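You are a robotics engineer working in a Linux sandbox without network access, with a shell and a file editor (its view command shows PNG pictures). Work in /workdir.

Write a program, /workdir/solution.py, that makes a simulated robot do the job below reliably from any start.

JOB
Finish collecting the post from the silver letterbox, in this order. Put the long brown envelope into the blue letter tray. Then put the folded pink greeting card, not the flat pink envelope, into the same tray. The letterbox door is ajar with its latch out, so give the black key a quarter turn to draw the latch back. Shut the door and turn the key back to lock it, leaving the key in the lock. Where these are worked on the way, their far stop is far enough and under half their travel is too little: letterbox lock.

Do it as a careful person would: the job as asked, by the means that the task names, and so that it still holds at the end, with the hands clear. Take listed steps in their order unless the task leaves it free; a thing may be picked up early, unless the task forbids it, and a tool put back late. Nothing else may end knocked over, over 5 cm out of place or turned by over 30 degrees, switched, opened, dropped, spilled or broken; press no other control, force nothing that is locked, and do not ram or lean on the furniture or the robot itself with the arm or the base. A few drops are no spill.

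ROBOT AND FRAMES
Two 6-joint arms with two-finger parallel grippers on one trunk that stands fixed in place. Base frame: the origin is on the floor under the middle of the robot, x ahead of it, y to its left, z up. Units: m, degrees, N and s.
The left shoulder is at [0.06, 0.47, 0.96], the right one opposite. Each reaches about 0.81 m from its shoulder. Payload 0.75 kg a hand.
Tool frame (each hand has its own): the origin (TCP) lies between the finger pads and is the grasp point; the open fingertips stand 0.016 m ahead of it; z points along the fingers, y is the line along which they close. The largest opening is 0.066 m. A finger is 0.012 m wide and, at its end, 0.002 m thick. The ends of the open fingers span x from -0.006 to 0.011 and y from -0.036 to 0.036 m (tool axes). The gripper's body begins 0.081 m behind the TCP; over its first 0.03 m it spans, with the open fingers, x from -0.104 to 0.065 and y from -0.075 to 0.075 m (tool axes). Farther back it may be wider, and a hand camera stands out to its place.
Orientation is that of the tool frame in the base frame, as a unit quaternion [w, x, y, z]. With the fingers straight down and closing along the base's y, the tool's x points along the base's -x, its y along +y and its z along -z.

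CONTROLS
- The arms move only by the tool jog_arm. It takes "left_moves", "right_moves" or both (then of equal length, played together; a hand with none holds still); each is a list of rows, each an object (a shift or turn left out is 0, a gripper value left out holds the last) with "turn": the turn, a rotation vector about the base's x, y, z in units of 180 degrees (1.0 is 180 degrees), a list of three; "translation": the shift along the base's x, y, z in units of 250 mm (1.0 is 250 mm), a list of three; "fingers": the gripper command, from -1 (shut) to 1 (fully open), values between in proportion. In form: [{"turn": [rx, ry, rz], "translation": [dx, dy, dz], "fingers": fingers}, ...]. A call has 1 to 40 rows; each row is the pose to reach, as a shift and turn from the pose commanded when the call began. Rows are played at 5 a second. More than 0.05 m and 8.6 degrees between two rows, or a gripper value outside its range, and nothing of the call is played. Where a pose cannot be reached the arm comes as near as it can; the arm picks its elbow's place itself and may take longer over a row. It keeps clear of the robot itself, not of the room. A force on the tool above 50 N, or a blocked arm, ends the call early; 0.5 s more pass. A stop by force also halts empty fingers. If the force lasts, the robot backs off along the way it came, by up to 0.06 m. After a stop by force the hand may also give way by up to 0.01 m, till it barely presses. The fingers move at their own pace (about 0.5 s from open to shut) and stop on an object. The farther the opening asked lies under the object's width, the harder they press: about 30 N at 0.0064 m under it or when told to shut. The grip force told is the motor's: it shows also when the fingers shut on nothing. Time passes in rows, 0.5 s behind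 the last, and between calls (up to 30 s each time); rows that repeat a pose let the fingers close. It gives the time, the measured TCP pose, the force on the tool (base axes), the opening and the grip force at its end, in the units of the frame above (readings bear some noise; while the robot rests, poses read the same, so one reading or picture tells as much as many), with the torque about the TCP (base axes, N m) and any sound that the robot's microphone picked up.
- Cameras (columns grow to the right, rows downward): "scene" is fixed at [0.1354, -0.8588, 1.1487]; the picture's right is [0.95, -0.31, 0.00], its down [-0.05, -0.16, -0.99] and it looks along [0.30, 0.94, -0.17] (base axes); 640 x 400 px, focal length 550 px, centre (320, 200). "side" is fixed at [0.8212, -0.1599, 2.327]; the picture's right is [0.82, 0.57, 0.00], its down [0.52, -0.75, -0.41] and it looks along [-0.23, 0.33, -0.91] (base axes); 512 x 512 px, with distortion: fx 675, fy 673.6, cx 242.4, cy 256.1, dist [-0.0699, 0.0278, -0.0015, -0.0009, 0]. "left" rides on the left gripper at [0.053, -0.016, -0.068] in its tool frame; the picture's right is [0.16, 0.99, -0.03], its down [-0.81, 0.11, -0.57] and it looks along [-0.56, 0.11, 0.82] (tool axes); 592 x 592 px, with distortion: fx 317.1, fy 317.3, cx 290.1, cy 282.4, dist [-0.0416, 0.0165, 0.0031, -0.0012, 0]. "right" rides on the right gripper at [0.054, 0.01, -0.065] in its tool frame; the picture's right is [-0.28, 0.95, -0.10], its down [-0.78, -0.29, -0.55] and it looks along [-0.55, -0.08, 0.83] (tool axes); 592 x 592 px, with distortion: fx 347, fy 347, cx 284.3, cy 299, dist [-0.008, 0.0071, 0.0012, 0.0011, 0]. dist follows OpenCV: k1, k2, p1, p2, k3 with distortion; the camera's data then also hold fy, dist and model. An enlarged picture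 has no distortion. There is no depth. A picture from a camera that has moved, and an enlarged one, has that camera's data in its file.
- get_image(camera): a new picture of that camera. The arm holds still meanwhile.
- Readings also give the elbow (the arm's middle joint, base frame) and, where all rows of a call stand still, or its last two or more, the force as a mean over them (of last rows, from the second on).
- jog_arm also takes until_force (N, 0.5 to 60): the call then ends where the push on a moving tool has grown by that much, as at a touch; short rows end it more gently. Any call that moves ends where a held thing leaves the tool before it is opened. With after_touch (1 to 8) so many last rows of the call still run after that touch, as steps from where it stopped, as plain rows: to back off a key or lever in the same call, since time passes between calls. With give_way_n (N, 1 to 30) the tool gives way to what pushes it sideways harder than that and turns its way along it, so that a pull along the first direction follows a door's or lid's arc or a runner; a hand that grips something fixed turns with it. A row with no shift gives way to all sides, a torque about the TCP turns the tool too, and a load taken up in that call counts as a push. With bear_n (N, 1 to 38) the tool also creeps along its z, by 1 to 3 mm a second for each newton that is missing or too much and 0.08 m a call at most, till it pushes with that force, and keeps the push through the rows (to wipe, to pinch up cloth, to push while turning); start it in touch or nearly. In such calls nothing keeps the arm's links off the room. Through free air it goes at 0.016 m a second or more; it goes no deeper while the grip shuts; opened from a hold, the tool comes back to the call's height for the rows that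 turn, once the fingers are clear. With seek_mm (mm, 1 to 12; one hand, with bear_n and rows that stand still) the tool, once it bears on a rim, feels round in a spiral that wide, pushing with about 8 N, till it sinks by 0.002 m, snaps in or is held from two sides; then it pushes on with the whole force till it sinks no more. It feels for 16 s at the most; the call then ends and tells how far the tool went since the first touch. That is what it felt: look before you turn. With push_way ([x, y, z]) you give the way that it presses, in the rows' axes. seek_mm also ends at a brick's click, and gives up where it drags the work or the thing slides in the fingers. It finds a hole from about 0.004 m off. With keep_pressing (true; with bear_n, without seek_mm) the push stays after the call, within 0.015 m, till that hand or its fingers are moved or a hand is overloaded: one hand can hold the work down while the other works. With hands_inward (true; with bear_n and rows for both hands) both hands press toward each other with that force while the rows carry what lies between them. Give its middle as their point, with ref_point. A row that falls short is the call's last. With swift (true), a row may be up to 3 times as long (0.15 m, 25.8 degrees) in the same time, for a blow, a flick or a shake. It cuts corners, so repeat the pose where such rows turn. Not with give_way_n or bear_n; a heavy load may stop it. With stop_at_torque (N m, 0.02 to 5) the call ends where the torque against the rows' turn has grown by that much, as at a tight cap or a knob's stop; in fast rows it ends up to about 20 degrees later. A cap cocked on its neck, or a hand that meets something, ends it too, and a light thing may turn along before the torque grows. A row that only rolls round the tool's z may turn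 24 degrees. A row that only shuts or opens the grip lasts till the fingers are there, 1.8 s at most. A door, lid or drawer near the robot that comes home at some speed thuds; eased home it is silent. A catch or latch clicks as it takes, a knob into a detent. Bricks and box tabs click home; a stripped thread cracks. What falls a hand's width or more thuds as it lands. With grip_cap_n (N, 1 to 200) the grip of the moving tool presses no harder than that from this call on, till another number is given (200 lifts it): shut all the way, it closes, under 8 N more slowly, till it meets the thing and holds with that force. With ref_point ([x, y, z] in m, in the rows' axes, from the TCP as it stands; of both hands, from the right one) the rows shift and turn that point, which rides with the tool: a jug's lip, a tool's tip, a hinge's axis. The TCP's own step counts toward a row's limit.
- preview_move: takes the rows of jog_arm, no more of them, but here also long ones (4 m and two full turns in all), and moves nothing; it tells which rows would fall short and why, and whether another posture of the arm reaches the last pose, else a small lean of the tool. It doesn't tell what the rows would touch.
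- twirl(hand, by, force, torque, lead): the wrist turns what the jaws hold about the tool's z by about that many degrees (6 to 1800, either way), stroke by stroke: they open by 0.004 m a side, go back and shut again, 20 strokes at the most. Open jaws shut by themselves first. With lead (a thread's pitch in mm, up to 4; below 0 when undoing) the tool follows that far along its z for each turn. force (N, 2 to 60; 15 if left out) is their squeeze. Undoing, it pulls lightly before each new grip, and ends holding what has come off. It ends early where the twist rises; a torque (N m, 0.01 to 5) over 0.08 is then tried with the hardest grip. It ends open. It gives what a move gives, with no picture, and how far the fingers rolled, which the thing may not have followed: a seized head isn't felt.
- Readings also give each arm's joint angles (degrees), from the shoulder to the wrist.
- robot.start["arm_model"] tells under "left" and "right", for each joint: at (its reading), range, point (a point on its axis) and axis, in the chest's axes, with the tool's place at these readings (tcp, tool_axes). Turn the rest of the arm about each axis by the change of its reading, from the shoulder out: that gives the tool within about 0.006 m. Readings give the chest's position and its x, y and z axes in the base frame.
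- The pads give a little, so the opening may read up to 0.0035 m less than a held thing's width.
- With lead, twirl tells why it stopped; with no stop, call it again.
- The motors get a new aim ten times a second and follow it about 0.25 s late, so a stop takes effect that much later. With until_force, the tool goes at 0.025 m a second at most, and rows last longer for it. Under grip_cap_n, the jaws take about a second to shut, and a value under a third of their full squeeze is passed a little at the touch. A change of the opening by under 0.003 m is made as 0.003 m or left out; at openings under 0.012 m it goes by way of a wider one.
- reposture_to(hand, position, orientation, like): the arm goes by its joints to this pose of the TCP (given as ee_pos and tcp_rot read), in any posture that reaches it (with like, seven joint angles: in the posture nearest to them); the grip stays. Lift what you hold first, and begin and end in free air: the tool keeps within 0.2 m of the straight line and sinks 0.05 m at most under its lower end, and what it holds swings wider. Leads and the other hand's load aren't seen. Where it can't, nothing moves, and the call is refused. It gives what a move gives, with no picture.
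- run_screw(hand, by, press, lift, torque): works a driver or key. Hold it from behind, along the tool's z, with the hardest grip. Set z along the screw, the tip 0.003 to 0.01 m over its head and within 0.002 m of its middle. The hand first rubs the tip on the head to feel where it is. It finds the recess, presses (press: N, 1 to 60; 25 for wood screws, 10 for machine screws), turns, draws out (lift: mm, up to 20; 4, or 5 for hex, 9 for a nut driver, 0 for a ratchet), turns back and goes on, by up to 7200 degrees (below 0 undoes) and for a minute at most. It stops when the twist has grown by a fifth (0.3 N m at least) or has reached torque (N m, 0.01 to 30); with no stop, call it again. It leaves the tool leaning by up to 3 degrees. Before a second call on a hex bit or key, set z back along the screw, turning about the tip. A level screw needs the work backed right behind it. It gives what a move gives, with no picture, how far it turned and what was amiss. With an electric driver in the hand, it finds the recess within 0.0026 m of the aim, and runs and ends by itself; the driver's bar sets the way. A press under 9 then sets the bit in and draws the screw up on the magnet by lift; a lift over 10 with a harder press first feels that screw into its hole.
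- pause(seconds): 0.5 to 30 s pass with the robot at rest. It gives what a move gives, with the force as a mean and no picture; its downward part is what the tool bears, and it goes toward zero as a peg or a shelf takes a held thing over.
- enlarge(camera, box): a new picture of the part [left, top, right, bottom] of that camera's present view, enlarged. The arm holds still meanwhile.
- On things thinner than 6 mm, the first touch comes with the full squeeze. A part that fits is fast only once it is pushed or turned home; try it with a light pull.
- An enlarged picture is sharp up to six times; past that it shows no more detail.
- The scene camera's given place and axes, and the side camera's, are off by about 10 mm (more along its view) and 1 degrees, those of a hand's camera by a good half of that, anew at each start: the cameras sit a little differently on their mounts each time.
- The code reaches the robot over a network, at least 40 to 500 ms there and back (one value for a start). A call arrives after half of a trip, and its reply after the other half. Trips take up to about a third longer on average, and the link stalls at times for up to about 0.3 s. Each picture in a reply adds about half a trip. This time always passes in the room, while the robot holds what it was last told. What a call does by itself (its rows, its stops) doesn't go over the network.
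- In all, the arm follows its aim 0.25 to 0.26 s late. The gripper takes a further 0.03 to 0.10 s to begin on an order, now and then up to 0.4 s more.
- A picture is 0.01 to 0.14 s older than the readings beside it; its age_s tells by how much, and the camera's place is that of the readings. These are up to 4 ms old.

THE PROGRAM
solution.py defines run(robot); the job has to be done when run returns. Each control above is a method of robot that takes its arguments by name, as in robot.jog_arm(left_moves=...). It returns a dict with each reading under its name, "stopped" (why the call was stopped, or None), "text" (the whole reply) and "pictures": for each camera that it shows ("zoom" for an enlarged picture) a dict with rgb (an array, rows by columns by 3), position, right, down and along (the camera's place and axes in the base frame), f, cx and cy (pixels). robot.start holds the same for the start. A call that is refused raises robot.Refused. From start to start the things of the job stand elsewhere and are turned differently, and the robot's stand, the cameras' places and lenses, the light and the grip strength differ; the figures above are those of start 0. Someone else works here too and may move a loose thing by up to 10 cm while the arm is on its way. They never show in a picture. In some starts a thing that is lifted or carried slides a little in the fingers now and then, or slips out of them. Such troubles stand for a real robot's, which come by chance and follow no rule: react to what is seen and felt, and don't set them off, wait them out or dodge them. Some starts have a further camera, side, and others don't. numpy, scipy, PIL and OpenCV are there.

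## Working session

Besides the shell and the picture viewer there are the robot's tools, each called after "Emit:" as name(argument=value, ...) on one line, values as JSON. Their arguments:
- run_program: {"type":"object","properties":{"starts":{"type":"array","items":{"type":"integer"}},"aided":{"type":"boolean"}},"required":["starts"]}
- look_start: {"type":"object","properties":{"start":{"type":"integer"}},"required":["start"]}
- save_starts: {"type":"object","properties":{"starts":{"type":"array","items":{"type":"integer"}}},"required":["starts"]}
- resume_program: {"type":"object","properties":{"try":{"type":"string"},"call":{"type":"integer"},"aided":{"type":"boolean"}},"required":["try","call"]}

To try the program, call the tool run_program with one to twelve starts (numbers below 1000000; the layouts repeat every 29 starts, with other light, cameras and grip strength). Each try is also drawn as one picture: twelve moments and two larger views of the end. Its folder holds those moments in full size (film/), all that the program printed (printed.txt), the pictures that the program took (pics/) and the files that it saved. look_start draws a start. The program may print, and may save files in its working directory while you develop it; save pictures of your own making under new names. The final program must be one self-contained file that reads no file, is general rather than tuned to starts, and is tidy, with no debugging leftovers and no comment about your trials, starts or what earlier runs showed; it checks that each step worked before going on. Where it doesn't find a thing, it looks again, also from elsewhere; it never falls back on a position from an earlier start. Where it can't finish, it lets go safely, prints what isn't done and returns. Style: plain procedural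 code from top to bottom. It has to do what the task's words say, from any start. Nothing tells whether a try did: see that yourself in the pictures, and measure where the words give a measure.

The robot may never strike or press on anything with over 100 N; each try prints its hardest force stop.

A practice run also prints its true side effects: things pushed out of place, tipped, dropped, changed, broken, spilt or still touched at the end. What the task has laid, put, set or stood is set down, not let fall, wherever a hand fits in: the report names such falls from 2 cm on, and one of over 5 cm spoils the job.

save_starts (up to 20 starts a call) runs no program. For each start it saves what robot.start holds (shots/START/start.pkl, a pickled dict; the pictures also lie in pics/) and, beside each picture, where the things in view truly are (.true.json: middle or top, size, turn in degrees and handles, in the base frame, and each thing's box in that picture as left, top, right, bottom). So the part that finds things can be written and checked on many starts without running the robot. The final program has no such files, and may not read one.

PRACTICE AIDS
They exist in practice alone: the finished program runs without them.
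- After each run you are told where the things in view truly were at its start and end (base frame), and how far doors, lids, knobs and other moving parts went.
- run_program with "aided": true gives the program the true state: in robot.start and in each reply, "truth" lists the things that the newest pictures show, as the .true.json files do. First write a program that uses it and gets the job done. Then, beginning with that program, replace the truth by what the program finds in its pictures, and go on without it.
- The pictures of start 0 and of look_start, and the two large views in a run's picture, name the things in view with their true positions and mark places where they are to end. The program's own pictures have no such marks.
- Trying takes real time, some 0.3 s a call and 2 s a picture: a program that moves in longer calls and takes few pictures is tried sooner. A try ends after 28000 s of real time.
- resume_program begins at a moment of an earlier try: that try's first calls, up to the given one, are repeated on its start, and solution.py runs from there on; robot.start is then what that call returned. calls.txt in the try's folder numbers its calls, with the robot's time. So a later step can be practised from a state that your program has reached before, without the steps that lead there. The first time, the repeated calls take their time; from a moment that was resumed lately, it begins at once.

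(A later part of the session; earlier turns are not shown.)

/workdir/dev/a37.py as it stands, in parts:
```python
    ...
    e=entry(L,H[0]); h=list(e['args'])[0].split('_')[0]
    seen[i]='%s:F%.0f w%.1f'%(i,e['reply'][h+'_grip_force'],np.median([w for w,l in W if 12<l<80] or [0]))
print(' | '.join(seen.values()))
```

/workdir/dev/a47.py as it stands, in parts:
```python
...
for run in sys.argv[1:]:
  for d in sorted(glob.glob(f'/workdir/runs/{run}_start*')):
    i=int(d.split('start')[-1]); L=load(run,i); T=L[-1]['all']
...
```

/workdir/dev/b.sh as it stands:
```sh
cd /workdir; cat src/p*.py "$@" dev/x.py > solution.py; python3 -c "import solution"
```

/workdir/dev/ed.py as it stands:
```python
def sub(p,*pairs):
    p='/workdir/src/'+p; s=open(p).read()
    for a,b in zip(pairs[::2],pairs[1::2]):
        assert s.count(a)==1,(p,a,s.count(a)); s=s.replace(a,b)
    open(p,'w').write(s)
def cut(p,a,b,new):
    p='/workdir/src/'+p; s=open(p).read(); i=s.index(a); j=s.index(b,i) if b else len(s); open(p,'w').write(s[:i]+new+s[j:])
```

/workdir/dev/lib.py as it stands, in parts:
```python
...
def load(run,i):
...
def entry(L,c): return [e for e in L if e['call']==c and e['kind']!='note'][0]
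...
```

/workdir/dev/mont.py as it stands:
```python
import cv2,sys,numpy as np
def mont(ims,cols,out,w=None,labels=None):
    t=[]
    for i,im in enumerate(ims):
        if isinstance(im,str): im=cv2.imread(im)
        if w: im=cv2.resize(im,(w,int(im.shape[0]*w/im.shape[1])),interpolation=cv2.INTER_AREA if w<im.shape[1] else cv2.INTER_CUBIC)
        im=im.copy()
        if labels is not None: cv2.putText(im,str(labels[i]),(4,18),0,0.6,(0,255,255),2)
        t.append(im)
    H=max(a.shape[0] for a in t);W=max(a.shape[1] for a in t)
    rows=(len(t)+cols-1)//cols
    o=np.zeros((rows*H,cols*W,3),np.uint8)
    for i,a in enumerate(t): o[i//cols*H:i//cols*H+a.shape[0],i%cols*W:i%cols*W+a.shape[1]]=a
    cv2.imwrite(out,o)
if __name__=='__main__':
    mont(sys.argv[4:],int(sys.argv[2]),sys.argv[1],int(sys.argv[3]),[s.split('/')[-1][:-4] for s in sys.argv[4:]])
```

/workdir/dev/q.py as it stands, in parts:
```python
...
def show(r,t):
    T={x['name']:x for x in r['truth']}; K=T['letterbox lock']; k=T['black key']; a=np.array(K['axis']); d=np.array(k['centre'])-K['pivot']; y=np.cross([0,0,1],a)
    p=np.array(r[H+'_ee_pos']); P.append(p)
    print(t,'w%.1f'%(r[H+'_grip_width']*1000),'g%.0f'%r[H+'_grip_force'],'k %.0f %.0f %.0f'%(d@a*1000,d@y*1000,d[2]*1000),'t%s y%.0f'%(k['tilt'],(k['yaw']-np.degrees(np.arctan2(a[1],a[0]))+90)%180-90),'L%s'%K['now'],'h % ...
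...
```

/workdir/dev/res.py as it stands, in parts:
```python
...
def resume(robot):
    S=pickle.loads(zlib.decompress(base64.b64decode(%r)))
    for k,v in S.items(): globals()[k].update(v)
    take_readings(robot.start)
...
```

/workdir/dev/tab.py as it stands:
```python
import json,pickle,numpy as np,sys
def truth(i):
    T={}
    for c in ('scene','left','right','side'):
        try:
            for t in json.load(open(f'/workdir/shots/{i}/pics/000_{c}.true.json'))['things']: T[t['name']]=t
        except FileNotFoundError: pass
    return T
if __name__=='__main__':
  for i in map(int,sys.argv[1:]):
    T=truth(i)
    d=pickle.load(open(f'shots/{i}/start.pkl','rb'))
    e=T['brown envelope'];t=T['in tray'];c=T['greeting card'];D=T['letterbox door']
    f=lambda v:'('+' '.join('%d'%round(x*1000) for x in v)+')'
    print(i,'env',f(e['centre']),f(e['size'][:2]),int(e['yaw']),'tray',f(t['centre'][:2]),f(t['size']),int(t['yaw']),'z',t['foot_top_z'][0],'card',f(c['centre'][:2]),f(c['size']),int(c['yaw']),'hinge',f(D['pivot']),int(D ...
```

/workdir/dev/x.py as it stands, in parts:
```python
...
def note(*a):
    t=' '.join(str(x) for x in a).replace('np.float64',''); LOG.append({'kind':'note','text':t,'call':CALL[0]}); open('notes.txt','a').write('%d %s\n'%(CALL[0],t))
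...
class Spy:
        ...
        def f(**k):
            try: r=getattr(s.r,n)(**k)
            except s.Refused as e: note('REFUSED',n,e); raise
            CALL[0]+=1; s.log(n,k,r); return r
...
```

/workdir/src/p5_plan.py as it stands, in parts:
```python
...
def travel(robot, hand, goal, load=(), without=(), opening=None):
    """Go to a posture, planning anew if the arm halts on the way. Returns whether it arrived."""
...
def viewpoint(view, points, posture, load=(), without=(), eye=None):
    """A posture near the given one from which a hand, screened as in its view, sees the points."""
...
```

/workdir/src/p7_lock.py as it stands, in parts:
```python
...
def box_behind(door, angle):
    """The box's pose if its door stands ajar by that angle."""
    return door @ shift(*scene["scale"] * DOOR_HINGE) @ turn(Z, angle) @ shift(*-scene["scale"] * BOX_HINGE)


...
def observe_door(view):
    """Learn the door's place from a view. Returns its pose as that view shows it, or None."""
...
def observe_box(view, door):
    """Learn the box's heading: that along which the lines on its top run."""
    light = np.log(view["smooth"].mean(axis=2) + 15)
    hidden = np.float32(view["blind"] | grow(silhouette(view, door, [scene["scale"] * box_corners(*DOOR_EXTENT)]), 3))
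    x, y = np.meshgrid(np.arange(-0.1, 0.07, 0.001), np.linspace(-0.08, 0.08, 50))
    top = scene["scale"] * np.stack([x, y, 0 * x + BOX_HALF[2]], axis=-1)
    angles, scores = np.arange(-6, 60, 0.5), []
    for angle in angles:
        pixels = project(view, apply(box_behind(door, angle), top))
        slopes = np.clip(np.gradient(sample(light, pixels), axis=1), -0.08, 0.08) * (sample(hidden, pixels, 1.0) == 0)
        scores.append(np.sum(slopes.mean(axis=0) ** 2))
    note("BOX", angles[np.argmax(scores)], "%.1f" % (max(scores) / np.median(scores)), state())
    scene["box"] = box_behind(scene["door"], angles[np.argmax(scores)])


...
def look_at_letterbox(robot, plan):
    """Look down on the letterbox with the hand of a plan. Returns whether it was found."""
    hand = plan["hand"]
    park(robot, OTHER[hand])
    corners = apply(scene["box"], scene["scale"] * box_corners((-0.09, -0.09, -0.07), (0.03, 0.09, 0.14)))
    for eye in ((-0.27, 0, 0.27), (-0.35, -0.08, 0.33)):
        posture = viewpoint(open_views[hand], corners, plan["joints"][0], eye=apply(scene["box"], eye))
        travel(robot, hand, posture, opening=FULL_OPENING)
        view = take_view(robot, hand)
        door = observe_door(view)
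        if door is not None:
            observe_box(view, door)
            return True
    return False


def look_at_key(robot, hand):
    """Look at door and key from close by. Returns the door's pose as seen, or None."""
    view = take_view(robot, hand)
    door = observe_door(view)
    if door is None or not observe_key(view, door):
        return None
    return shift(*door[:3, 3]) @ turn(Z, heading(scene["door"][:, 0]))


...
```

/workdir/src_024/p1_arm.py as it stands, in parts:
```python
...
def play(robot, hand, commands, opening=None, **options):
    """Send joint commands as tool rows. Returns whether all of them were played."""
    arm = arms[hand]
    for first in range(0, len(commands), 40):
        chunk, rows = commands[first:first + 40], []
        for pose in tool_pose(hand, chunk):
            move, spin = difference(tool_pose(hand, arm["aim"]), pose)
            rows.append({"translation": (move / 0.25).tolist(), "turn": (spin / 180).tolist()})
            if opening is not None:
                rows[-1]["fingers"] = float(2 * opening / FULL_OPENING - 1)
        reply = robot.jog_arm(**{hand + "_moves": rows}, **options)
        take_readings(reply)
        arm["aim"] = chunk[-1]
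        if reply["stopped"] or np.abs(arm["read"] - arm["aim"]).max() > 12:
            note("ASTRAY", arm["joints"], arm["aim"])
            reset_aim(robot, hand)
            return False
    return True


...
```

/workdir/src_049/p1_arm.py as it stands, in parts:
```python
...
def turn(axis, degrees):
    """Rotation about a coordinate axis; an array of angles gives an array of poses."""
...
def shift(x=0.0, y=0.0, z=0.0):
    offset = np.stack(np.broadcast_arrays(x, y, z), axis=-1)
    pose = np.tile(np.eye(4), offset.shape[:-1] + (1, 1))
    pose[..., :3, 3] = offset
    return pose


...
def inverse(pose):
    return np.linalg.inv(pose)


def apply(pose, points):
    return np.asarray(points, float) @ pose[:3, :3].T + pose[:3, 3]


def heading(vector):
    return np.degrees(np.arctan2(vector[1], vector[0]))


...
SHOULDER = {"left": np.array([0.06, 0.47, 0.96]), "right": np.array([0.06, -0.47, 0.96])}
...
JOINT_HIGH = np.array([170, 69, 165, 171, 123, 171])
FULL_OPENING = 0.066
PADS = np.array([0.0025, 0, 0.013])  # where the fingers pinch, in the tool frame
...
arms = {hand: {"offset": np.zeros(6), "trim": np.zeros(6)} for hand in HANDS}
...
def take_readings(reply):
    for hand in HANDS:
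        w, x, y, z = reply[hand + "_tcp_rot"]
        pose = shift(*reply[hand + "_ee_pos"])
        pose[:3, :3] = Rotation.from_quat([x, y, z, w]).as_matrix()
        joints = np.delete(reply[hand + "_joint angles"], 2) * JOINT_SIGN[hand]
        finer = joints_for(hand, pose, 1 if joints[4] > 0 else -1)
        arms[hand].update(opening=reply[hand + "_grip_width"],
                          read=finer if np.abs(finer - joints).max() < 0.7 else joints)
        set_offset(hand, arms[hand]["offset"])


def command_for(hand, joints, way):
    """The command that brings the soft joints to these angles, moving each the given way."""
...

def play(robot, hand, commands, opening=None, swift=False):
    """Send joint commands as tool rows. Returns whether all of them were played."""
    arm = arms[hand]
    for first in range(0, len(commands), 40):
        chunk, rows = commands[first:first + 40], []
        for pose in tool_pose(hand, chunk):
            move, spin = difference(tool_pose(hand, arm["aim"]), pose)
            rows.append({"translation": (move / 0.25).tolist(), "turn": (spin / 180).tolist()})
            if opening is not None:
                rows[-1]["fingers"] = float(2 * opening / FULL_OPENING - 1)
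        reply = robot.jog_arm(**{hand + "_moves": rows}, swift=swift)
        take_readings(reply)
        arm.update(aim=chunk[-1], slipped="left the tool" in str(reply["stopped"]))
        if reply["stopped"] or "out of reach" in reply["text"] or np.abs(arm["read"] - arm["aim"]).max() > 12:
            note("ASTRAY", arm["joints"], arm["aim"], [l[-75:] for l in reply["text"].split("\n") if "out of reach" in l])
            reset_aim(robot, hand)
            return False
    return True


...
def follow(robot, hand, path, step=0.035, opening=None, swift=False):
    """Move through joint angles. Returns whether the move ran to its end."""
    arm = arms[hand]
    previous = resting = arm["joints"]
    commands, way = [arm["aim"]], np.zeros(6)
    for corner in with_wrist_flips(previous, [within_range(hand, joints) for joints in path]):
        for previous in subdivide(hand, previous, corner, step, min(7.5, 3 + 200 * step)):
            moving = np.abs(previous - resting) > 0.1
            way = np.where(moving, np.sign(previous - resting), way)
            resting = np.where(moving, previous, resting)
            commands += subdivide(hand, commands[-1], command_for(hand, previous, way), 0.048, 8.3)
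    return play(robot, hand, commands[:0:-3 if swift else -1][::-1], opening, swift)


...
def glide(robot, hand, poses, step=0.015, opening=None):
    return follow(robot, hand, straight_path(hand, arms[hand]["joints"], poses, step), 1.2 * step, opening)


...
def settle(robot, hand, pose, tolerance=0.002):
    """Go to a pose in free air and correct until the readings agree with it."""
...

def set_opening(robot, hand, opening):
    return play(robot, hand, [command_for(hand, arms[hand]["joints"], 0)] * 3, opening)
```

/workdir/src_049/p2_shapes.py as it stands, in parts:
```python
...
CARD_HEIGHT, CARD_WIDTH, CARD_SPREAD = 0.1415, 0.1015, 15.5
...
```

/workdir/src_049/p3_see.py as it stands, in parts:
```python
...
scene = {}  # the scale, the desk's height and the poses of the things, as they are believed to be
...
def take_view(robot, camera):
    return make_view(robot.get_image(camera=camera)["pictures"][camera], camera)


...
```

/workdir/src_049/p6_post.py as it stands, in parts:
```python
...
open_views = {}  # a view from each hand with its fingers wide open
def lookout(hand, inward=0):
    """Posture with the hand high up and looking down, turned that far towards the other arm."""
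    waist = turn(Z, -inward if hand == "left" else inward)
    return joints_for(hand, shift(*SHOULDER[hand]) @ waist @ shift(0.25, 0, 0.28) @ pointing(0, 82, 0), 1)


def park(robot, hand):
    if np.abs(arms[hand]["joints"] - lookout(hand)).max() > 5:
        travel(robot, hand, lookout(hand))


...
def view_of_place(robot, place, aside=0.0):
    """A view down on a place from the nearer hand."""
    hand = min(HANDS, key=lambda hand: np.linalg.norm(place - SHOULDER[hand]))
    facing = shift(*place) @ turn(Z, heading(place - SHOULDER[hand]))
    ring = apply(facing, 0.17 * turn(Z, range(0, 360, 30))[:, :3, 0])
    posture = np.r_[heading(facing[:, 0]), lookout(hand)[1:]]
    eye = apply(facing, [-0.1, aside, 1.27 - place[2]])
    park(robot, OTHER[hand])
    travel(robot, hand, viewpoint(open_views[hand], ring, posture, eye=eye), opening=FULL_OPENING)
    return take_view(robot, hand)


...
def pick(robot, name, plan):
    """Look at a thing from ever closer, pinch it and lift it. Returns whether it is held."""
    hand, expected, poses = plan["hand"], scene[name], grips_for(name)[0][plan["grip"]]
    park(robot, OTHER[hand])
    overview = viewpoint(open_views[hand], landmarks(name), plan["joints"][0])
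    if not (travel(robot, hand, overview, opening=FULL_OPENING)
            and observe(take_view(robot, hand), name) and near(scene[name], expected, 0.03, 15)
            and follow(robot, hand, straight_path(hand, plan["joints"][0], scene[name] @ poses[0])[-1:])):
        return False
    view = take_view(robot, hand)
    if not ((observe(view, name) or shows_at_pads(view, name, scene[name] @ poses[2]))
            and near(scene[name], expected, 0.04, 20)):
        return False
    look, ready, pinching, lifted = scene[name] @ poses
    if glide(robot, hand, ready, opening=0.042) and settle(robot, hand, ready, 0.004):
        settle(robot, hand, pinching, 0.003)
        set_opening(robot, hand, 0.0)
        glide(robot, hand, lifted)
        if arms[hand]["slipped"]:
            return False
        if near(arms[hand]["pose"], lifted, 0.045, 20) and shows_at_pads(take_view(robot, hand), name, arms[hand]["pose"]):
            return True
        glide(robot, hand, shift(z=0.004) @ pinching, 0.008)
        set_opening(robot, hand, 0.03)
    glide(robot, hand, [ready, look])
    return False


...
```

View /workdir/tmp/m.png

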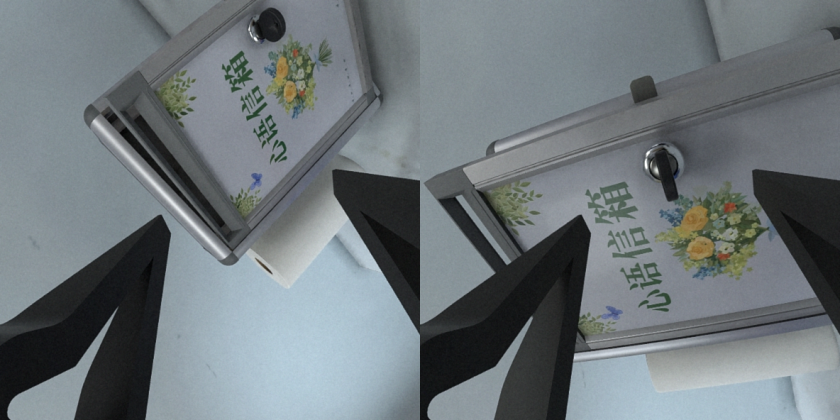

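```bash
cd /workdir && python3 - <<'E'
import sys; sys.path.insert(0,'dev')
from ed import *
sub('p7_lock.py','''    """Learn the box's heading: that along which the lines on its top run."""''','''    """Learn the box's heading: that along which the lines on its top run. Returns whether they show."""''',
'''    scene["box"] = box_behind(scene["door"], angles[np.argmax(scores)])
''','''    if max(scores) < 2.7 * np.median(scores):
        return False
    scene["box"] = box_behind(scene["door"], angles[np.argmax(scores)])
    return True
''')
cut('p7_lock.py','''    for eye in ((-0.27''','''def look_at_key''','''    found = False
    for posture, eye in ((plan["joints"][0], (-0.27, 0, 0.27)), (overlooking(hand, corners[0]), (-0.27, 0, 0.3)),
                         (overlooking(hand, corners[0]), (-0.35, -0.08, 0.33))):
        travel(robot, hand, viewpoint(open_views[hand], corners, posture, eye=apply(scene["box"], eye)),
               opening=FULL_OPENING)
        view = take_view(robot, hand)
        door = observe_door(view)
        found |= door is not None
        if door is not None and observe_box(view, door):
            break
    return found


''')
sub('p6_post.py','''def park(''','''def overlooking(hand, place):
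    return np.r_[heading(place - SHOULDER[hand]), lookout(hand)[1:]]


def park(''','''    posture = np.r_[heading(facing[:, 0]), lookout(hand)[1:]]
''','','viewpoint(open_views[hand], ring, posture, eye=eye)','viewpoint(open_views[hand], ring, overlooking(hand, place), eye=eye)')
E
cat dev/ed.py dev/res.py; grep -n "def look_at_key" -B22 src/p7_lock.py | head -30
cat > dev/e22.py <<'E'
def run(robot):
    resume(robot); hand='right'
    def rep(t):
        c=TRUE['greeting card']; note(t,arms[hand]['opening'],(arms[hand]['pose'][:3,3]*1000),c['centre'],c.get('tilt'),c['yaw'],c['foot_top_z'])
    rep('start'); set_opening(robot,hand,0.0); rep('shut'); take_view(robot,hand); p=arms[hand]['pose']
    for z in (0.015,0.03,0.045,0.06,0.075,0.09,0.11):
        glide(robot,hand,shift(z=z)@p); rep(z); take_view(robot,hand)
        if arms[hand]['slipped']: break
E
python3 dev/res.py 051 5010 36 dev/e22.py
```

```text
def sub(p,*pairs):
    p='/workdir/src/'+p; s=open(p).read()
    for a,b in zip(pairs[::2],pairs[1::2]):
        assert s.count(a)==1,(p,a,s.count(a)); s=s.replace(a,b)
    open(p,'w').write(s)
def cut(p,a,b,new):
    p='/workdir/src/'+p; s=open(p).read(); i=s.index(a); j=s.index(b,i) if b else len(s); open(p,'w').write(s[:i]+new+s[j:])
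# build solution.py that resumes with the program's state: python3 dev/res.py run start call extra.py
from lib import *
import base64,zlib,subprocess
run,i,c,extra=sys.argv[1],int(sys.argv[2]),int(sys.argv[3]),sys.argv[4]
L=load(run,i); e=entry(L,c+1); ov={}
for h in HANDS:
    v=view_of([x for x in L if x['kind']=='get_image' and x['args']['camera']==h][2 if len([x for x in L if x['kind']=='get_image' and x['args']['camera']==h])>2 else 1])
    restore(e); v['opening']=0.066; place_view(v); ov[h]={k:v[k] for k in('camera','screened','tool','pose','lens')}
S={k:e[k] for k in('scene','mounts','casts','key','belief','arms')}; S['open_views']=ov
open('/workdir/tmp/state.py','w').write('''
import pickle,zlib,base64
def resume(robot):
    S=pickle.loads(zlib.decompress(base64.b64decode(%r)))
    for k,v in S.items(): globals()[k].update(v)
    take_readings(robot.start)
'''%base64.b64encode(zlib.compress(pickle.dumps(S))))
subprocess.run(['sh','/workdir/dev/b.sh','tmp/state.py',extra])
74-    note("KEY", key["twist"], round(max(scores.values())), state())
75-    return scores[key["twist"]] > 8
76-
77-
78-def look_at_letterbox(robot, plan):
79-    """Look down on the letterbox with the hand of a plan. Returns whether it was found."""
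80-    hand = plan["hand"]
81-    park(robot, OTHER[hand])
82-    corners = apply(scene["box"], scene["scale"] * box_corners((-0.09, -0.09, -0.07), (0.03, 0.09, 0.14)))
83-    found = False
84-    for posture, eye in ((plan["joints"][0], (-0.27, 0, 0.27)), (overlooking(hand, corners[0]), (-0.27, 0, 0.3)),
85-                         (overlooking(hand, corners[0]), (-0.35, -0.08, 0.33))):
86-        travel(robot, hand, viewpoint(open_views[hand], corners, posture, eye=apply(scene["box"], eye)),
87-               opening=FULL_OPENING)
88-        view = take_view(robot, hand)
89-        door = observe_door(view)
90-        found |= door is not None
91-        if door is not None and observe_box(view, door):
92-            break
93-    return found
94-
95-
96:def look_at_key(robot, hand):
```

Emit:
resume_program(try="051_start5010", call=36, aided=true)

```text
start 5010: the program ran to its end; ended at 82 s after 9 calls; force stops 0; side effects: none; picture: runs/052_start5010/film.png
truly, at the start (base frame, m): brown envelope middle [0.684, -0.396, 1.074], turned -96.0 degrees; in tray middle [0.562, -0.038, 0.799], turned -47.0 degrees; greeting card middle [0.424, -0.786, 0.844], turned -17.0 degrees; letterbox lock middle [0.556, -0.474, 0.916], turned to 0.0 degrees (shut 0.0, open 90.0); letterbox door middle [0.586, -0.41, 0.91], turned to 25.0 degrees (shut 0.0, open 112.0); black key middle [0.546, -0.459, 0.915], turned -31.0 degrees
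truly, at the end (base frame, m): brown envelope middle [0.58, -0.028, 0.77], turned 14.0 degrees; in tray middle [0.562, -0.038, 0.799], turned -47.0 degrees; greeting card middle [0.453, -0.784, 0.844], turned -16.0 degrees; letterbox lock middle [0.556, -0.474, 0.916], turned to 0.0 degrees (shut 0.0, open 90.0); letterbox door middle [0.586, -0.41, 0.91], turned to 25.0 degrees (shut 0.0, open 112.0); pen pot middle [0.403, -0.618, 0.814], turned 42.0 degrees; ink pad middle [0.633, -0.822, 0.773], turned -141.0 degrees; pink envelope middle [0.522, -1.021, 0.765], turned -8.0 degrees; black key middle [0.546, -0.459, 0.915], turned -31.0 degrees; rubber stamp middle [0.795, -0.767, 0.806], turned -55.0 degrees; letterbox middle [0.67, -0.427, 0.919], turned -96.0 degrees; letter scale middle [0.739, -1.023, 0.774], turned -96.0 degrees
truly, parts that move: letterbox lock turns from 0 (shut) to 90 (open) degrees: 0 at the start, 0 to 0 on the way, 0 at the end; letterbox door turns from 0 (shut) to 112 (open) degrees: 25 at the start, 25 to 25 on the way, 25 at the end; letter scale tare button slides from 0 (shut) to 2 (open) mm: -0 at the start, -0 to -0 on the way, -0 at the end
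```

```bash
cd /workdir && cat runs/052_start5010/notes.txt | cut -c1-200; ls runs/052_start5010/pics; python3 dev/mont.py tmp/m.png 3 420 $(ls runs/052_start5010/pics/*right*.png | head -3)
```

```text
0 start 0.0418 [ 456. -768.  922.] [0.424, -0.786, 0.844] 1 -17.0 [0.765, 0.922]
1 shut 0.0011 [ 455. -768.  922.] [0.423, -0.789, 0.844] 1 -18.0 [0.765, 0.922]
3 0.015 0.0014 [ 454. -769.  937.] [0.432, -0.787, 0.847] 4 -17.0 [0.765, 0.929]
5 0.03 0.0014 [ 453. -768.  952.] [0.45, -0.785, 0.845] 3 -17.0 [0.765, 0.925]
7 STOP stopped in row 1 (right hand): the held thing left the tool; the commanded pose is now the measured one
7 ASTRAY [-37.  29.  68.  -1.  83. 128.] [-37.  28.  66.  -2.  85. 130.] []
8 0.045 0.0 [ 454. -770.  957.] [0.453, -0.784, 0.844] 1 -16.0 [0.765, 0.922]
050_right.json
050_right.png
052_right.json
052_right.png
054_right.json
054_right.png
058_right.json
058_right.png
```

View /workdir/tmp/m.png

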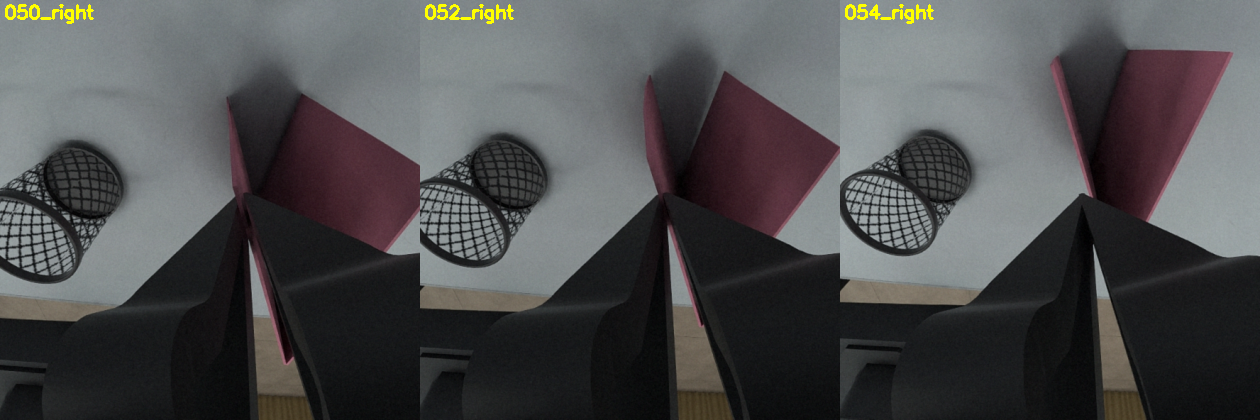

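```bash
cd /workdir && cat > dev/a48.py <<'E'
# pinch of card/envelope: width, depth, slide in hand. python3 dev/a48.py C|E RUN...
from lib import *
N={'C':'greeting card','E':'brown envelope'}[sys.argv[1]]
for run in sys.argv[2:]:
  o=''
  for d in sorted(glob.glob(f'/workdir/runs/{run}_start*')):
    i=int(d.split('start')[-1]); L=load(run,i); name=None
    C=[e for e in L if e['kind']!='note']
    for k,e in enumerate(L):
        if e['kind']=='note':
            if e['text'].startswith('pick'): w=e['text'].split(); name,hand,grip=w[1],w[-3],int(w[-2]); armed=name[0].upper()==sys.argv[1]
            continue
        if name and armed and e['kind']=='jog_arm' and e['reply'][hand+'_grip_width']<0.003:
            armed=False; nx=entry(L,e['call']+1); nn=entry(L,e['call']+2); P=nx['arms'][hand]['pose']; Q=nn['arms'][hand]['pose']
            T=e['all'][N]; depth=T['foot_top_z'][1]-apply(P,PADS)[2]; bel=nx['scene'][name][2,3]+nx['scene']['scale']*CARD_HEIGHT-T['foot_top_z'][1]
            sl=(np.subtract(nx['all'][N]['centre'],T['centre'])-(Q[:3,3]-P[:3,3]))
            o+='%d g%d F%.0f w%.1f/%.1f d%.0f(%+.0f) s%.0f,%.0f t%s | '%(i,grip,e['reply'][hand+'_grip_force'],1e3*e['reply'][hand+'_grip_width'],1e3*nx['reply'][hand+'_grip_width'],1e3*depth,1e3*bel,1e3*np.hypot(*sl[:2]),1e3*sl[2],nx['all'][N].get('tilt'))
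  print(run,o)
E
python3 dev/a48.py C 024 047 048 049 051
```

```text
Traceback (most recent call last):
  File "/workdir/dev/a48.py", line 17, in <module>
    o+='%d g%d F%.0f w%.1f/%.1f d%.0f(%+.0f) s%.0f,%.0f t%s | '%(i,grip,e['reply'][hand+'_grip_force'],1e3*e['reply'][hand+'_grip_width'],1e3*nx['reply'][hand+'_grip_width'],1e3*depth,1e3*bel,1e3*np.hypot(*sl[:2]),1e3*sl[2],nx['all'][N].get('tilt'))
                                                                                                                                              ~~~~~~~~~~~^^^^^^^^^^^^^^^^^^^^
KeyError: 'left_grip_width'
```

```bash
cd /workdir && sed -i "s/if name and armed and e\['kind'\]=='jog_arm' and/if name and armed and e['kind']=='jog_arm' and e['args'].get(hand+'_moves')==3 and/" dev/a48.py; python3 dev/a48.py C 041 047 048 049 051 024 2>&1 | cut -c1-900
```

```text
041 290 g36 F32 w0.8/0.8 d15(+3) s3,-4 t5 | 291 g6 F33 w0.8/0.8 d17(+2) s1,-0 t2 | 291 g12 F33 w0.8/0.8 d16(+1) s0,-0 t1 | 292 g31 F26 w1.0/1.0 d16(+2) s0,1 t1 | 294 g46 F20 w1.3/0.8 d27(-10) s21,-16 t20 | 295 g6 F29 w0.6/0.6 d16(+3) s0,-1 t1 | 295 g7 F29 w0.6/0.6 d13(+3) s1,-1 t0 | 296 g6 F33 w0.7/0.7 d15(+4) s1,0 t1 | 297 g11 F33 w0.5/0.5 d27(-9) s1,-0 t13 | 298 g6 F32 w0.5/0.5 d19(-1) s2,-2 t2 | 298 g6 F32 w0.5/0.5 d21(-4) s1,-1 t1 | 299 g7 F33 w0.5/0.5 d20(-4) s1,-2 t2 | 299 g7 F33 w0.5/0.5 d19(-3) s2,0 t1 | 302 g31 F32 w0.8/0.8 d17(+0) s1,-1 t2 | 302 g6 F33 w0.6/0.6 d15(+4) s0,0 t1 | 
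047 119 g30 F33 w1.0/1.0 d18(+1) s1,-0 t1 | 17 g5 F26 w0.7/0.7 d33(-14) s5,-5 t13 | 294 g46 F20 w1.3/1.0 d28(-8) s1,-0 t8 | 295 g6 F29 w0.6/0.6 d15(+3) s1,-1 t1 | 295 g7 F29 w0.6/0.6 d12(+4) s0,-1 t1 | 296 g6 F33 w0.7/0.7 d16(+3) s1,-1 t1 | 302 g31 F33 w0.8/0.8 d15(+1) s0,-1 t1 | 302 g6 F33 w0.6/0.6 d16(+2) s1,-1 t1 | 
048 300 g37 F29 w0.8/0.8 d13(+4) s0,1 t1 | 301 g13 F33 w0.6/0.6 d15(+1) s0,-1 t1 | 303 g7 F31 w0.8/0.8 d17(+1) s2,-1 t1 | 303 g6 F31 w0.8/0.8 d18(-1) s1,-0 t1 | 304 g0 F22 w0.9/0.9 d16(+2) s1,-0 t1 | 305 g6 F32 w0.6/0.6 d17(+1) s0,-1 t1 | 305 g31 F33 w0.9/0.9 d17(+1) s1,-1 t2 | 306 g31 F33 w1.0/1.0 d18(+0) s9,-9 t10 | 307 g5 F32 w0.7/0.7 d28(-9) s11,-7 t15 | 308 g42 F31 w1.1/0.7 d14(+5) s15,-21 t16 | 309 g36 F33 w0.9/0.9 d15(+3) s1,-0 t1 | 
049 310 g6 F29 w0.7/0.7 d15(+3) s1,-0 t0 | 311 g7 F31 w0.7/0.7 d17(-0) s1,0 t0 | 311 g6 F31 w0.7/0.7 d16(+2) s1,-0 t1 | 312 g30 F33 w0.9/0.9 d15(+2) s2,-1 t2 | 313 g18 F33 w0.9/0.9 d18(+0) s0,0 t1 | 314 g6 F30 w0.6/0.6 d9(+7) s7,-6 t5 | 315 g30 F32 w0.7/0.7 d17(+2) s1,-1 t1 | 315 g30 F33 w0.7/0.7 d17(+0) s1,-0 t1 | 316 g31 F33 w0.8/0.8 d21(-4) s2,-1 t2 | 316 g30 F33 w0.8/0.8 d14(+4) s2,-0 t2 | 317 g7 F26 w0.6/0.6 d12(+5) s2,-0 t1 | 318 g4 F33 w0.7/0.7 d32(-13) s6,-0 t12 | 
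051 4003 g6 F34 w0.6/0.6 d14(+4) s7,-8 t6 | 4003 g12 F33 w0.6/0.6 d16(+1) s0,-1 t1 | 5000 g31 F33 w0.9/0.9 d13(+4) s1,-1 t2 | 5000 g6 F33 w0.7/0.7 d17(+3) s0,-1 t1 | 5001 g30 F22 w1.0/1.0 d16(+1) s1,-0 t1 | 5001 g6 F22 w0.8/0.8 d17(+1) s2,-0 t1 | 5002 g25 F33 w0.9/0.9 d17(+0) s6,-6 t7 | 5003 g6 F33 w0.6/0.6 d17(+1) s1,-1 t1 | 5003 g31 F33 w0.8/0.8 d15(+4) s1,0 t2 | 5004 g31 F33 w0.9/0.9 d17(+1) s2,-0 t0 | 5005 g5 F26 w0.8/0.8 d28(-10) s0,0 t11 | 5006 g19 F27 w0.9/0.9 d16(+3) s1,-1 t1 | 5007 g36 F33 w0.9/0.9 d16(+2) s1,-1 t2 | 5008 g6 F31 w0.7/0.7 d17(+2) s1,-0 t0 | 5009 g7 F31 w0.6/0.6 d17(+1) s1,-0 t0 | 5009 g6 F31 w0.6/0.6 d15(+2) s2,-1 t1 | 5010 g30 F22 w1.1/0.0 d14(+2) s22,-60 t1 | 5010 g30 F22 w1.1/0.0 d16(+3) s31,-64 t2 | 5010 g0 F22 w0.7/0.0 d13(+6) s68,-119 t90 | 
Traceback (most recent call last):
  File "/workdir/dev/a48.py", line 17, in <module>
    o+='%d g%d F%.0f w%.1f/%.1f d%.0f(%+.0f) s%.0f,%.0f t%s | '%(i,grip,e['reply'][hand+'_grip_force'],1e3*e['reply'][hand+'_grip_width'],1e3*nx['reply'][hand+'_grip_width'],1e3*depth,1e3*bel,1e3*np.hypot(*sl[:2]),1e3*sl[2],nx['all'][N].get('tilt'))
                                                                                                                                              ~~~~~~~~~~~^^^^^^^^^^^^^^^^^^^^
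KeyError: 'left_grip_width'
```

```bash
cd /workdir && cat > dev/e22.py <<'E'
def run(robot):
    resume(robot); hand='right'
    def rep(t):
        c=TRUE['greeting card']; note(t,arms[hand]['opening'],(arms[hand]['pose'][:3,3]*1000),c['centre'],c.get('tilt'),c['yaw'],c['foot_top_z'])
    rep('start'); set_opening(robot,hand,0.0); rep('shut'); p=arms[hand]['pose']
    for k in range(3): take_readings(robot.pause(seconds=2)); rep('wait')
    r=robot.jog_arm(right_moves=[{'fingers':-1}]*3,grip_cap_n=10); take_readings(r); rep('cap %s'%r['right_grip_force'])
    for z in (0.015,0.03,0.045,0.06,0.075,0.09,0.11):
        glide(robot,hand,shift(z=z)@p); rep(z)
        if arms[hand]['slipped']: break
    for k in range(2): take_readings(robot.pause(seconds=4)); rep('wait')
    r=robot.jog_arm(right_moves=[{'fingers':-1}]*3,grip_cap_n=200); take_readings(r); rep('cap %s'%r['right_grip_force'])
    for k in range(2): take_readings(robot.pause(seconds=4)); rep('wait')
E
python3 dev/res.py 051 5010 36 dev/e22.py
```

```text
(no output)
```

Emit:
resume_program(try="051_start5010", call=36, aided=true)

```text
start 5010: the program ran to its end; ended at 115 s after 17 calls; force stops 0; side effects: greeting card is still touched; picture: runs/053_start5010/film.png
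truly, at the start (base frame, m): brown envelope middle [0.684, -0.396, 1.074], turned -96.0 degrees; in tray middle [0.562, -0.038, 0.799], turned -47.0 degrees; greeting card middle [0.424, -0.786, 0.844], turned -17.0 degrees; letterbox lock middle [0.556, -0.474, 0.916], turned to 0.0 degrees (shut 0.0, open 90.0); letterbox door middle [0.586, -0.41, 0.91], turned to 25.0 degrees (shut 0.0, open 112.0); black key middle [0.546, -0.459, 0.915], turned -31.0 degrees
truly, at the end (base frame, m): brown envelope middle [0.58, -0.028, 0.77], turned 14.0 degrees; in tray middle [0.562, -0.038, 0.799], turned -47.0 degrees; greeting card middle [0.422, -0.789, 0.952], turned -17.0 degrees; letterbox lock middle [0.556, -0.474, 0.916], turned to 0.0 degrees (shut 0.0, open 90.0); letterbox door middle [0.586, -0.41, 0.91], turned to 25.0 degrees (shut 0.0, open 112.0); pen pot middle [0.403, -0.618, 0.814], turned 42.0 degrees; ink pad middle [0.633, -0.822, 0.773], turned -141.0 degrees; black key middle [0.546, -0.459, 0.915], turned -31.0 degrees; pink envelope middle [0.522, -1.021, 0.765], turned -8.0 degrees; rubber stamp middle [0.795, -0.767, 0.806], turned -55.0 degrees; letterbox middle [0.67, -0.427, 0.919], turned -96.0 degrees
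truly, parts that move: letterbox lock turns from 0 (shut) to 90 (open) degrees: 0 at the start, 0 to 0 on the way, 0 at the end; letterbox door turns from 0 (shut) to 112 (open) degrees: 25 at the start, 25 to 25 on the way, 25 at the end
```

```bash
cd /workdir && cat runs/053_start5010/notes.txt | cut -c1-140
```

```text
0 start 0.0418 [ 456. -768.  922.] [0.424, -0.786, 0.844] 1 -17.0 [0.765, 0.922]
1 shut 0.0011 [ 455. -768.  922.] [0.423, -0.789, 0.844] 1 -17.0 [0.765, 0.923]
2 wait 0.0011 [ 455. -768.  922.] [0.423, -0.789, 0.844] 1 -17.0 [0.765, 0.923]
3 wait 0.0011 [ 455. -768.  922.] [0.423, -0.789, 0.844] 1 -17.0 [0.765, 0.923]
4 wait 0.0011 [ 455. -768.  922.] [0.423, -0.789, 0.844] 1 -17.0 [0.765, 0.923]
5 cap 10.9 0.0011 [ 455. -768.  922.] [0.423, -0.789, 0.844] 1 -17.0 [0.765, 0.923]
6 0.015 0.0011 [ 454. -769.  937.] [0.422, -0.789, 0.859] 1 -17.0 [0.78, 0.938]
7 0.03 0.0011 [ 453. -768.  951.] [0.422, -0.789, 0.873] 1 -17.0 [0.794, 0.952]
8 0.045 0.0011 [ 453. -768.  963.] [0.421, -0.788, 0.885] 1 -17.0 [0.806, 0.964]
9 0.06 0.0011 [ 453. -768.  982.] [0.421, -0.789, 0.904] 1 -17.0 [0.825, 0.983]
10 0.075 0.0011 [ 453. -768.  995.] [0.421, -0.789, 0.917] 1 -17.0 [0.838, 0.996]
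11 0.09 0.0011 [ 454. -768. 1009.] [0.422, -0.789, 0.931] 1 -17.0 [0.852, 1.01]
12 0.11 0.0011 [ 454. -768. 1029.] [0.422, -0.789, 0.952] 1 -17.0 [0.873, 1.03]
13 wait 0.0011 [ 454. -768. 1030.] [0.422, -0.789, 0.952] 1 -17.0 [0.873, 1.031]
14 wait 0.0011 [ 454. -768. 1030.] [0.422, -0.789, 0.952] 1 -17.0 [0.873, 1.031]
15 cap 22.1 0.0011 [ 454. -769. 1030.] [0.422, -0.789, 0.952] 1 -17.0 [0.873, 1.031]
16 wait 0.0011 [ 454. -769. 1030.] [0.422, -0.789, 0.952] 1 -17.0 [0.873, 1.031]
17 wait 0.0011 [ 454. -769. 1030.] [0.422, -0.789, 0.952] 1 -17.0 [0.873, 1.031]
```

```bash
cd /workdir && cat > dev/e22.py <<'E'
def run(robot):
    resume(robot); hand='right'; p0=arms[hand]['pose']
    def cp():
        c=TRUE['greeting card']; return shift(*c['centre'][:2])@turn(Z,c['yaw'])
    c0=cp()
    for cap in (10,10,200,10,200,15,200,6,10,200):
        if TRUE['greeting card']['tilt']>30: break
        p=cp()@inverse(c0)@p0
        glide(robot,hand,shift(z=0.05)@p,opening=0.042); settle(robot,hand,p,0.003)
        r=robot.jog_arm(right_moves=[{'fingers':-1}]*3,grip_cap_n=cap); take_readings(r); a=np.array(TRUE['greeting card']['centre'])-arms[hand]['pose'][:3,3]; w=arms[hand]['opening']
        glide(robot,hand,shift(z=0.02)@p); b=np.array(TRUE['greeting card']['centre'])-arms[hand]['pose'][:3,3]
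        note('cap',cap,r['right_grip_force'],w,arms[hand]['opening'],1000*(b-a),TRUE['greeting card']['tilt'])
        glide(robot,hand,p,0.006); set_opening(robot,hand,0.042); glide(robot,hand,shift(z=0.05)@p)
E
python3 dev/res.py 051 5010 36 dev/e22.py
```

```text
(no output)
```

Emit:
resume_program(try="051_start5010", call=36, aided=true)

```text
start 5010: the program ran to its end; ended at 187 s after 70 calls; force stops 0; side effects: none; picture: runs/054_start5010/film.png
truly, at the start (base frame, m): brown envelope middle [0.684, -0.396, 1.074], turned -96.0 degrees; in tray middle [0.562, -0.038, 0.799], turned -47.0 degrees; greeting card middle [0.424, -0.786, 0.844], turned -17.0 degrees; letterbox lock middle [0.556, -0.474, 0.916], turned to 0.0 degrees (shut 0.0, open 90.0); letterbox door middle [0.586, -0.41, 0.91], turned to 25.0 degrees (shut 0.0, open 112.0); black key middle [0.546, -0.459, 0.915], turned -31.0 degrees
truly, at the end (base frame, m): brown envelope middle [0.58, -0.028, 0.77], turned 14.0 degrees; in tray middle [0.562, -0.038, 0.799], turned -47.0 degrees; greeting card middle [0.459, -0.834, 0.844], turned -28.0 degrees; letterbox lock middle [0.556, -0.474, 0.916], turned to 0.0 degrees (shut 0.0, open 90.0); letterbox door middle [0.586, -0.41, 0.91], turned to 25.0 degrees (shut 0.0, open 112.0); ink pad middle [0.633, -0.822, 0.773], turned -141.0 degrees; pen pot middle [0.403, -0.618, 0.814], turned 42.0 degrees; pink envelope middle [0.522, -1.021, 0.765], turned -8.0 degrees; rubber stamp middle [0.795, -0.767, 0.806], turned -55.0 degrees; black key middle [0.546, -0.459, 0.915], turned -31.0 degrees; letter scale middle [0.739, -1.023, 0.774], turned -96.0 degrees; letterbox middle [0.67, -0.427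, 0.919], turned -96.0 degrees
truly, parts that move: letterbox lock turns from 0 (shut) to 90 (open) degrees: 0 at the start, 0 to 0 on the way, 0 at the end; letterbox door turns from 0 (shut) to 112 (open) degrees: 25 at the start, 25 to 25 on the way, 25 at the end
```

```bash
cd /workdir && grep -v '~' runs/054_start5010/notes.txt | cut -c1-140
```

```text
4 cap 10 10.7 0.0011 0.0011 [-1.  2.  0.] 2
11 cap 10 11.3 0.0011 0.0011 [ 0.  0. -0.] 3
18 cap 200 21.8 0.0011 0.0011 [-0. -1. -0.] 3
25 cap 10 10.9 0.0011 0.0011 [1. 2. 0.] 2
32 cap 200 21.8 0.0011 0.0011 [ 0. -0. -1.] 3
39 cap 15 13.3 0.0011 0.0011 [-1. -1. -0.] 2
46 cap 200 22.2 0.0011 0.0014 [ 10.   2. -13.] 9
53 cap 6 6.4 0.0011 0.0011 [ 0. -1. -1.] 2
60 cap 10 11.9 0.0011 0.0011 [-0.  0. -1.] 2
67 cap 200 22.3 0.0011 0.0011 [ 0.  3. -1.] 3
```

```bash
cd /workdir; python3 - <<'E'
import sys; sys.path.insert(0,'dev')
from ed import *
sub('p1_arm.py','def play(robot, hand, commands, opening=None, swift=False):','def play(robot, hand, commands, opening, **options):',
'rows}, swift=swift)','rows}, **options)',
'[::-1], opening, swift)','[::-1], opening, swift=swift)',
'''def set_opening(robot, hand, opening):
    return play(robot, hand, [command_for(hand, arms[hand]["joints"], 0)] * 3, opening)''',
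'''def set_opening(robot, hand, opening, squeeze=FULL_SQUEEZE):
    play(robot, hand, [command_for(hand, arms[hand]["joints"], 0)] * 3, opening, grip_cap_n=squeeze)''',
'FULL_OPENING = 0.066','FULL_OPENING, FULL_SQUEEZE, GENTLE_SQUEEZE = 0.066, 200, 11')
sub('p6_post.py','        set_opening(robot, hand, 0.0)\n','        set_opening(robot, hand, 0.0, FULL_SQUEEZE if name == "envelope" else GENTLE_SQUEEZE)\n')
E
grep -n "set_opening" src/*.py | grep -v "^src/p1" | cut -c1-140; python3 dev/a48.py E 047 048 049 051 2>&1 | sed 's/ d-\?[0-9]*([-+0-9]*)//g' | cut -c1-700; python3 dev/r.py 051 4003 p | cut -c300-1100; python3 dev/j.py 051 4003 22 29 tray envelope
```

```text
src/p6_post.py:163:        set_opening(robot, hand, 0.0, FULL_SQUEEZE if name == "envelope" else GENTLE_SQUEEZE)
src/p6_post.py:170:        set_opening(robot, hand, 0.03)
src/p6_post.py:184:            set_opening(robot, hand, 0.03)
src/p6_post.py:226:    set_opening(robot, hand, 0.04)
src/p7_lock.py:175:    set_opening(robot, hand, 0.035)
src/p7_lock.py:177:        set_opening(robot, hand, 0.0)
src/p7_lock.py:184:        set_opening(robot, hand, 0.025 if arms[hand]["opening"] > 0.002 else 0.016)
src/p7_lock.py:186:    set_opening(robot, hand, FULL_OPENING)
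047 119 g18 F31 w0.1/0.0 s1,-13 t12 | 17 g20 F25 w0.0/0.0 s2,-13 t11 | 294 g53 F20 w0.3/0.0 s1,-12 t12 | 295 g18 F28 w0.1/0.0 s1,-13 t13 | 296 g24 F33 w0.0/0.0 s1,-11 t10 | 302 g19 F30 w0.0/0.0 s1,-10 t12 | 
048 300 g19 F27 w0.0/0.0 s2,-11 t12 | 301 g18 F31 w0.0/0.0 s1,-12 t12 | 303 g19 F30 w0.0/0.0 s1,-11 t12 | 304 g18 F22 w0.2/0.0 s2,-12 t12 | 305 g19 F30 w0.0/0.0 s1,-11 t12 | 306 g19 F30 w0.0/0.0 s2,-9 t11 | 307 g54 F32 w0.0/0.0 s2,-13 t11 | 308 g20 F29 w0.0/0.0 s2,-13 t12 | 309 g19 F33 w0.0/0.0 s1,-11 t11 | 
049 310 g18 F28 w0.0/0.0 s2,-12 t12 | 311 g21 F30 w0.0/0.0 s1,-10 t12 | 312 g24 F30 w0.0/0.0 s2,-13 t11 | 313 g54 F32 w0.0/0.0 s2,-13 t12 | 314 g21 F30 w0.0/0.0 s1,-11 t11 | 315 g53 F32 w0.0/0.0 s1,-11 t12 | 316 g20 F33 w0.0/0.0 s1,-12 t11 | 317 g18 F24 w0.3/0.0 s2,-12 t13 | 318 g66 F31 w0.0/0.0 s1,-7 t7 | 318 g9 F30 w0.0/0.0 s2,-13 t10 | 
051 4003 g26 F29 w0.0/0.0 s1,-11 t10 | 5000 g53 F30 w0.0/0.0 s1,-10 t12 | 5001 g53 F21 w0.1/0.0 s2,-11 t12 | 5002 g18 F32 w0.0/0.0 s3,-12 t12 | 5003 g53 F30 w0.0/0.0 s1,-12 t12 | 5004 g19 F32 w0.0/0.0 s2,-11 t12 | 5005 g54 F26 w0.0/0.0 s3,-14 t12 | 5006 g20 F26 w0.3/0.0 s2,-12 t12 | 5007 g19 F30 w0.0/0.0 s1,-9 t11 | 5008 g18 F31 w0.0/0.0 s2,-12 t12 | 5009 g21 F29 w0.0/0.0 s1,-10 t11 | 5010 g24 F22 w0.0/0.0 s2,-11 t11 | 
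le' 0.69 chi2 chi15 chi5 chi5 survey 1.075 0.741 pick env left 26 7.2|15 env 0.99 0.99 0 1 7 -1 -1 0 chi2|17 env 0.99 0.68 -1 2 2 0 0 0 chi1|22 shows 3948 lay 6.1|25 tray 0.88 0.3 -10 14 14 -1 0 1 chi4|26 sink 1|31 tray 0.95 0.95 28 11 6 0 0 -2 chi67 look tray 0.97 28 11 6 0 0 -2 chi3 in tray 0.23 1.0 pick card right 6 3.2|34 card 0.87 0.87 0 5 8 1 0 0 chi5|36 card 0.91 0.76 0 2 6 0 -1 1 chi4|41 shows 5791 lay 213.7|51 group 'c' 'ri' 0.98 'c' 'sc' 0.96 'c' 'si' 0.84 chi10 chi5 chi5 pick card left 12 0.2|54 card 0.94 0.94 3 -4 -5 0 -1 -1 chi5|56 card 0.94 0.92 -1 2 -1 0 0 -1 chi2|61 shows 7390 lay 0.1|64 tray 0.67 0.42 7 0 -6 1 0 1 chi8|65 sink 7|69 tray 0.97 0.94 -3 2 4 0 0 0 chi4 in tray 0.12 1.0
23 jog l 40 [-14.  14.  50. -81.  61.  46.] aim [-13.  14.  50. -81.  61.  46.] [ 506.  185. 1385.] 0.0 [[0.504, 0.098, 1.293], -126.0, 75] [[0.472, 0.233, 0.773], 60.0, 0]
24 jog l 24 [  1.  37.  76. -76.  98.  64.] aim [  2.  37.  76. -76.  98.  64.] [ 526.  289. 1013.] 0.0 [[0.44, 0.242, 0.933], 167.0, 46] [[0.472, 0.233, 0.773], 60.0, 0]
26 jog l 15 [  2.  62.  65. -76.  91.  92.] aim [  2.  63.  64. -75.  90.  92.] [565. 291. 830.] 0.0 [[0.481, 0.241, 0.758], 174.0, 13] [[0.481, 0.233, 0.773], 59.0, 0]
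27 jog l 5 [  2.  63.  63. -76.  91.  92.] aim [  1.  65.  62. -75.  90.  91.] [572. 290. 831.] 0.004 [[0.481, 0.231, 0.766], 178.0, 19] [[0.489, 0.233, 0.773], 58.0, 0]
28 jog l 3 [  1.  62.  62. -76.  91.  93.] aim [  2.  61.  62. -76.  91.  92.] [574. 288. 840.] 0.0387 [[0.481, 0.229, 0.783], 178.0, 21] [[0.506, 0.232, 0.773], 58.0, 0]
29 jog l 17 [  2.  37.  75. -76.  98.  64.] aim [  1.  35.  75. -77.  98.  63.] [ 528.  291. 1017.] 0.04 [[0.477, 0.25, 0.744], -171.0, 0] [[0.506, 0.232, 0.773], 58.0, 0]
```

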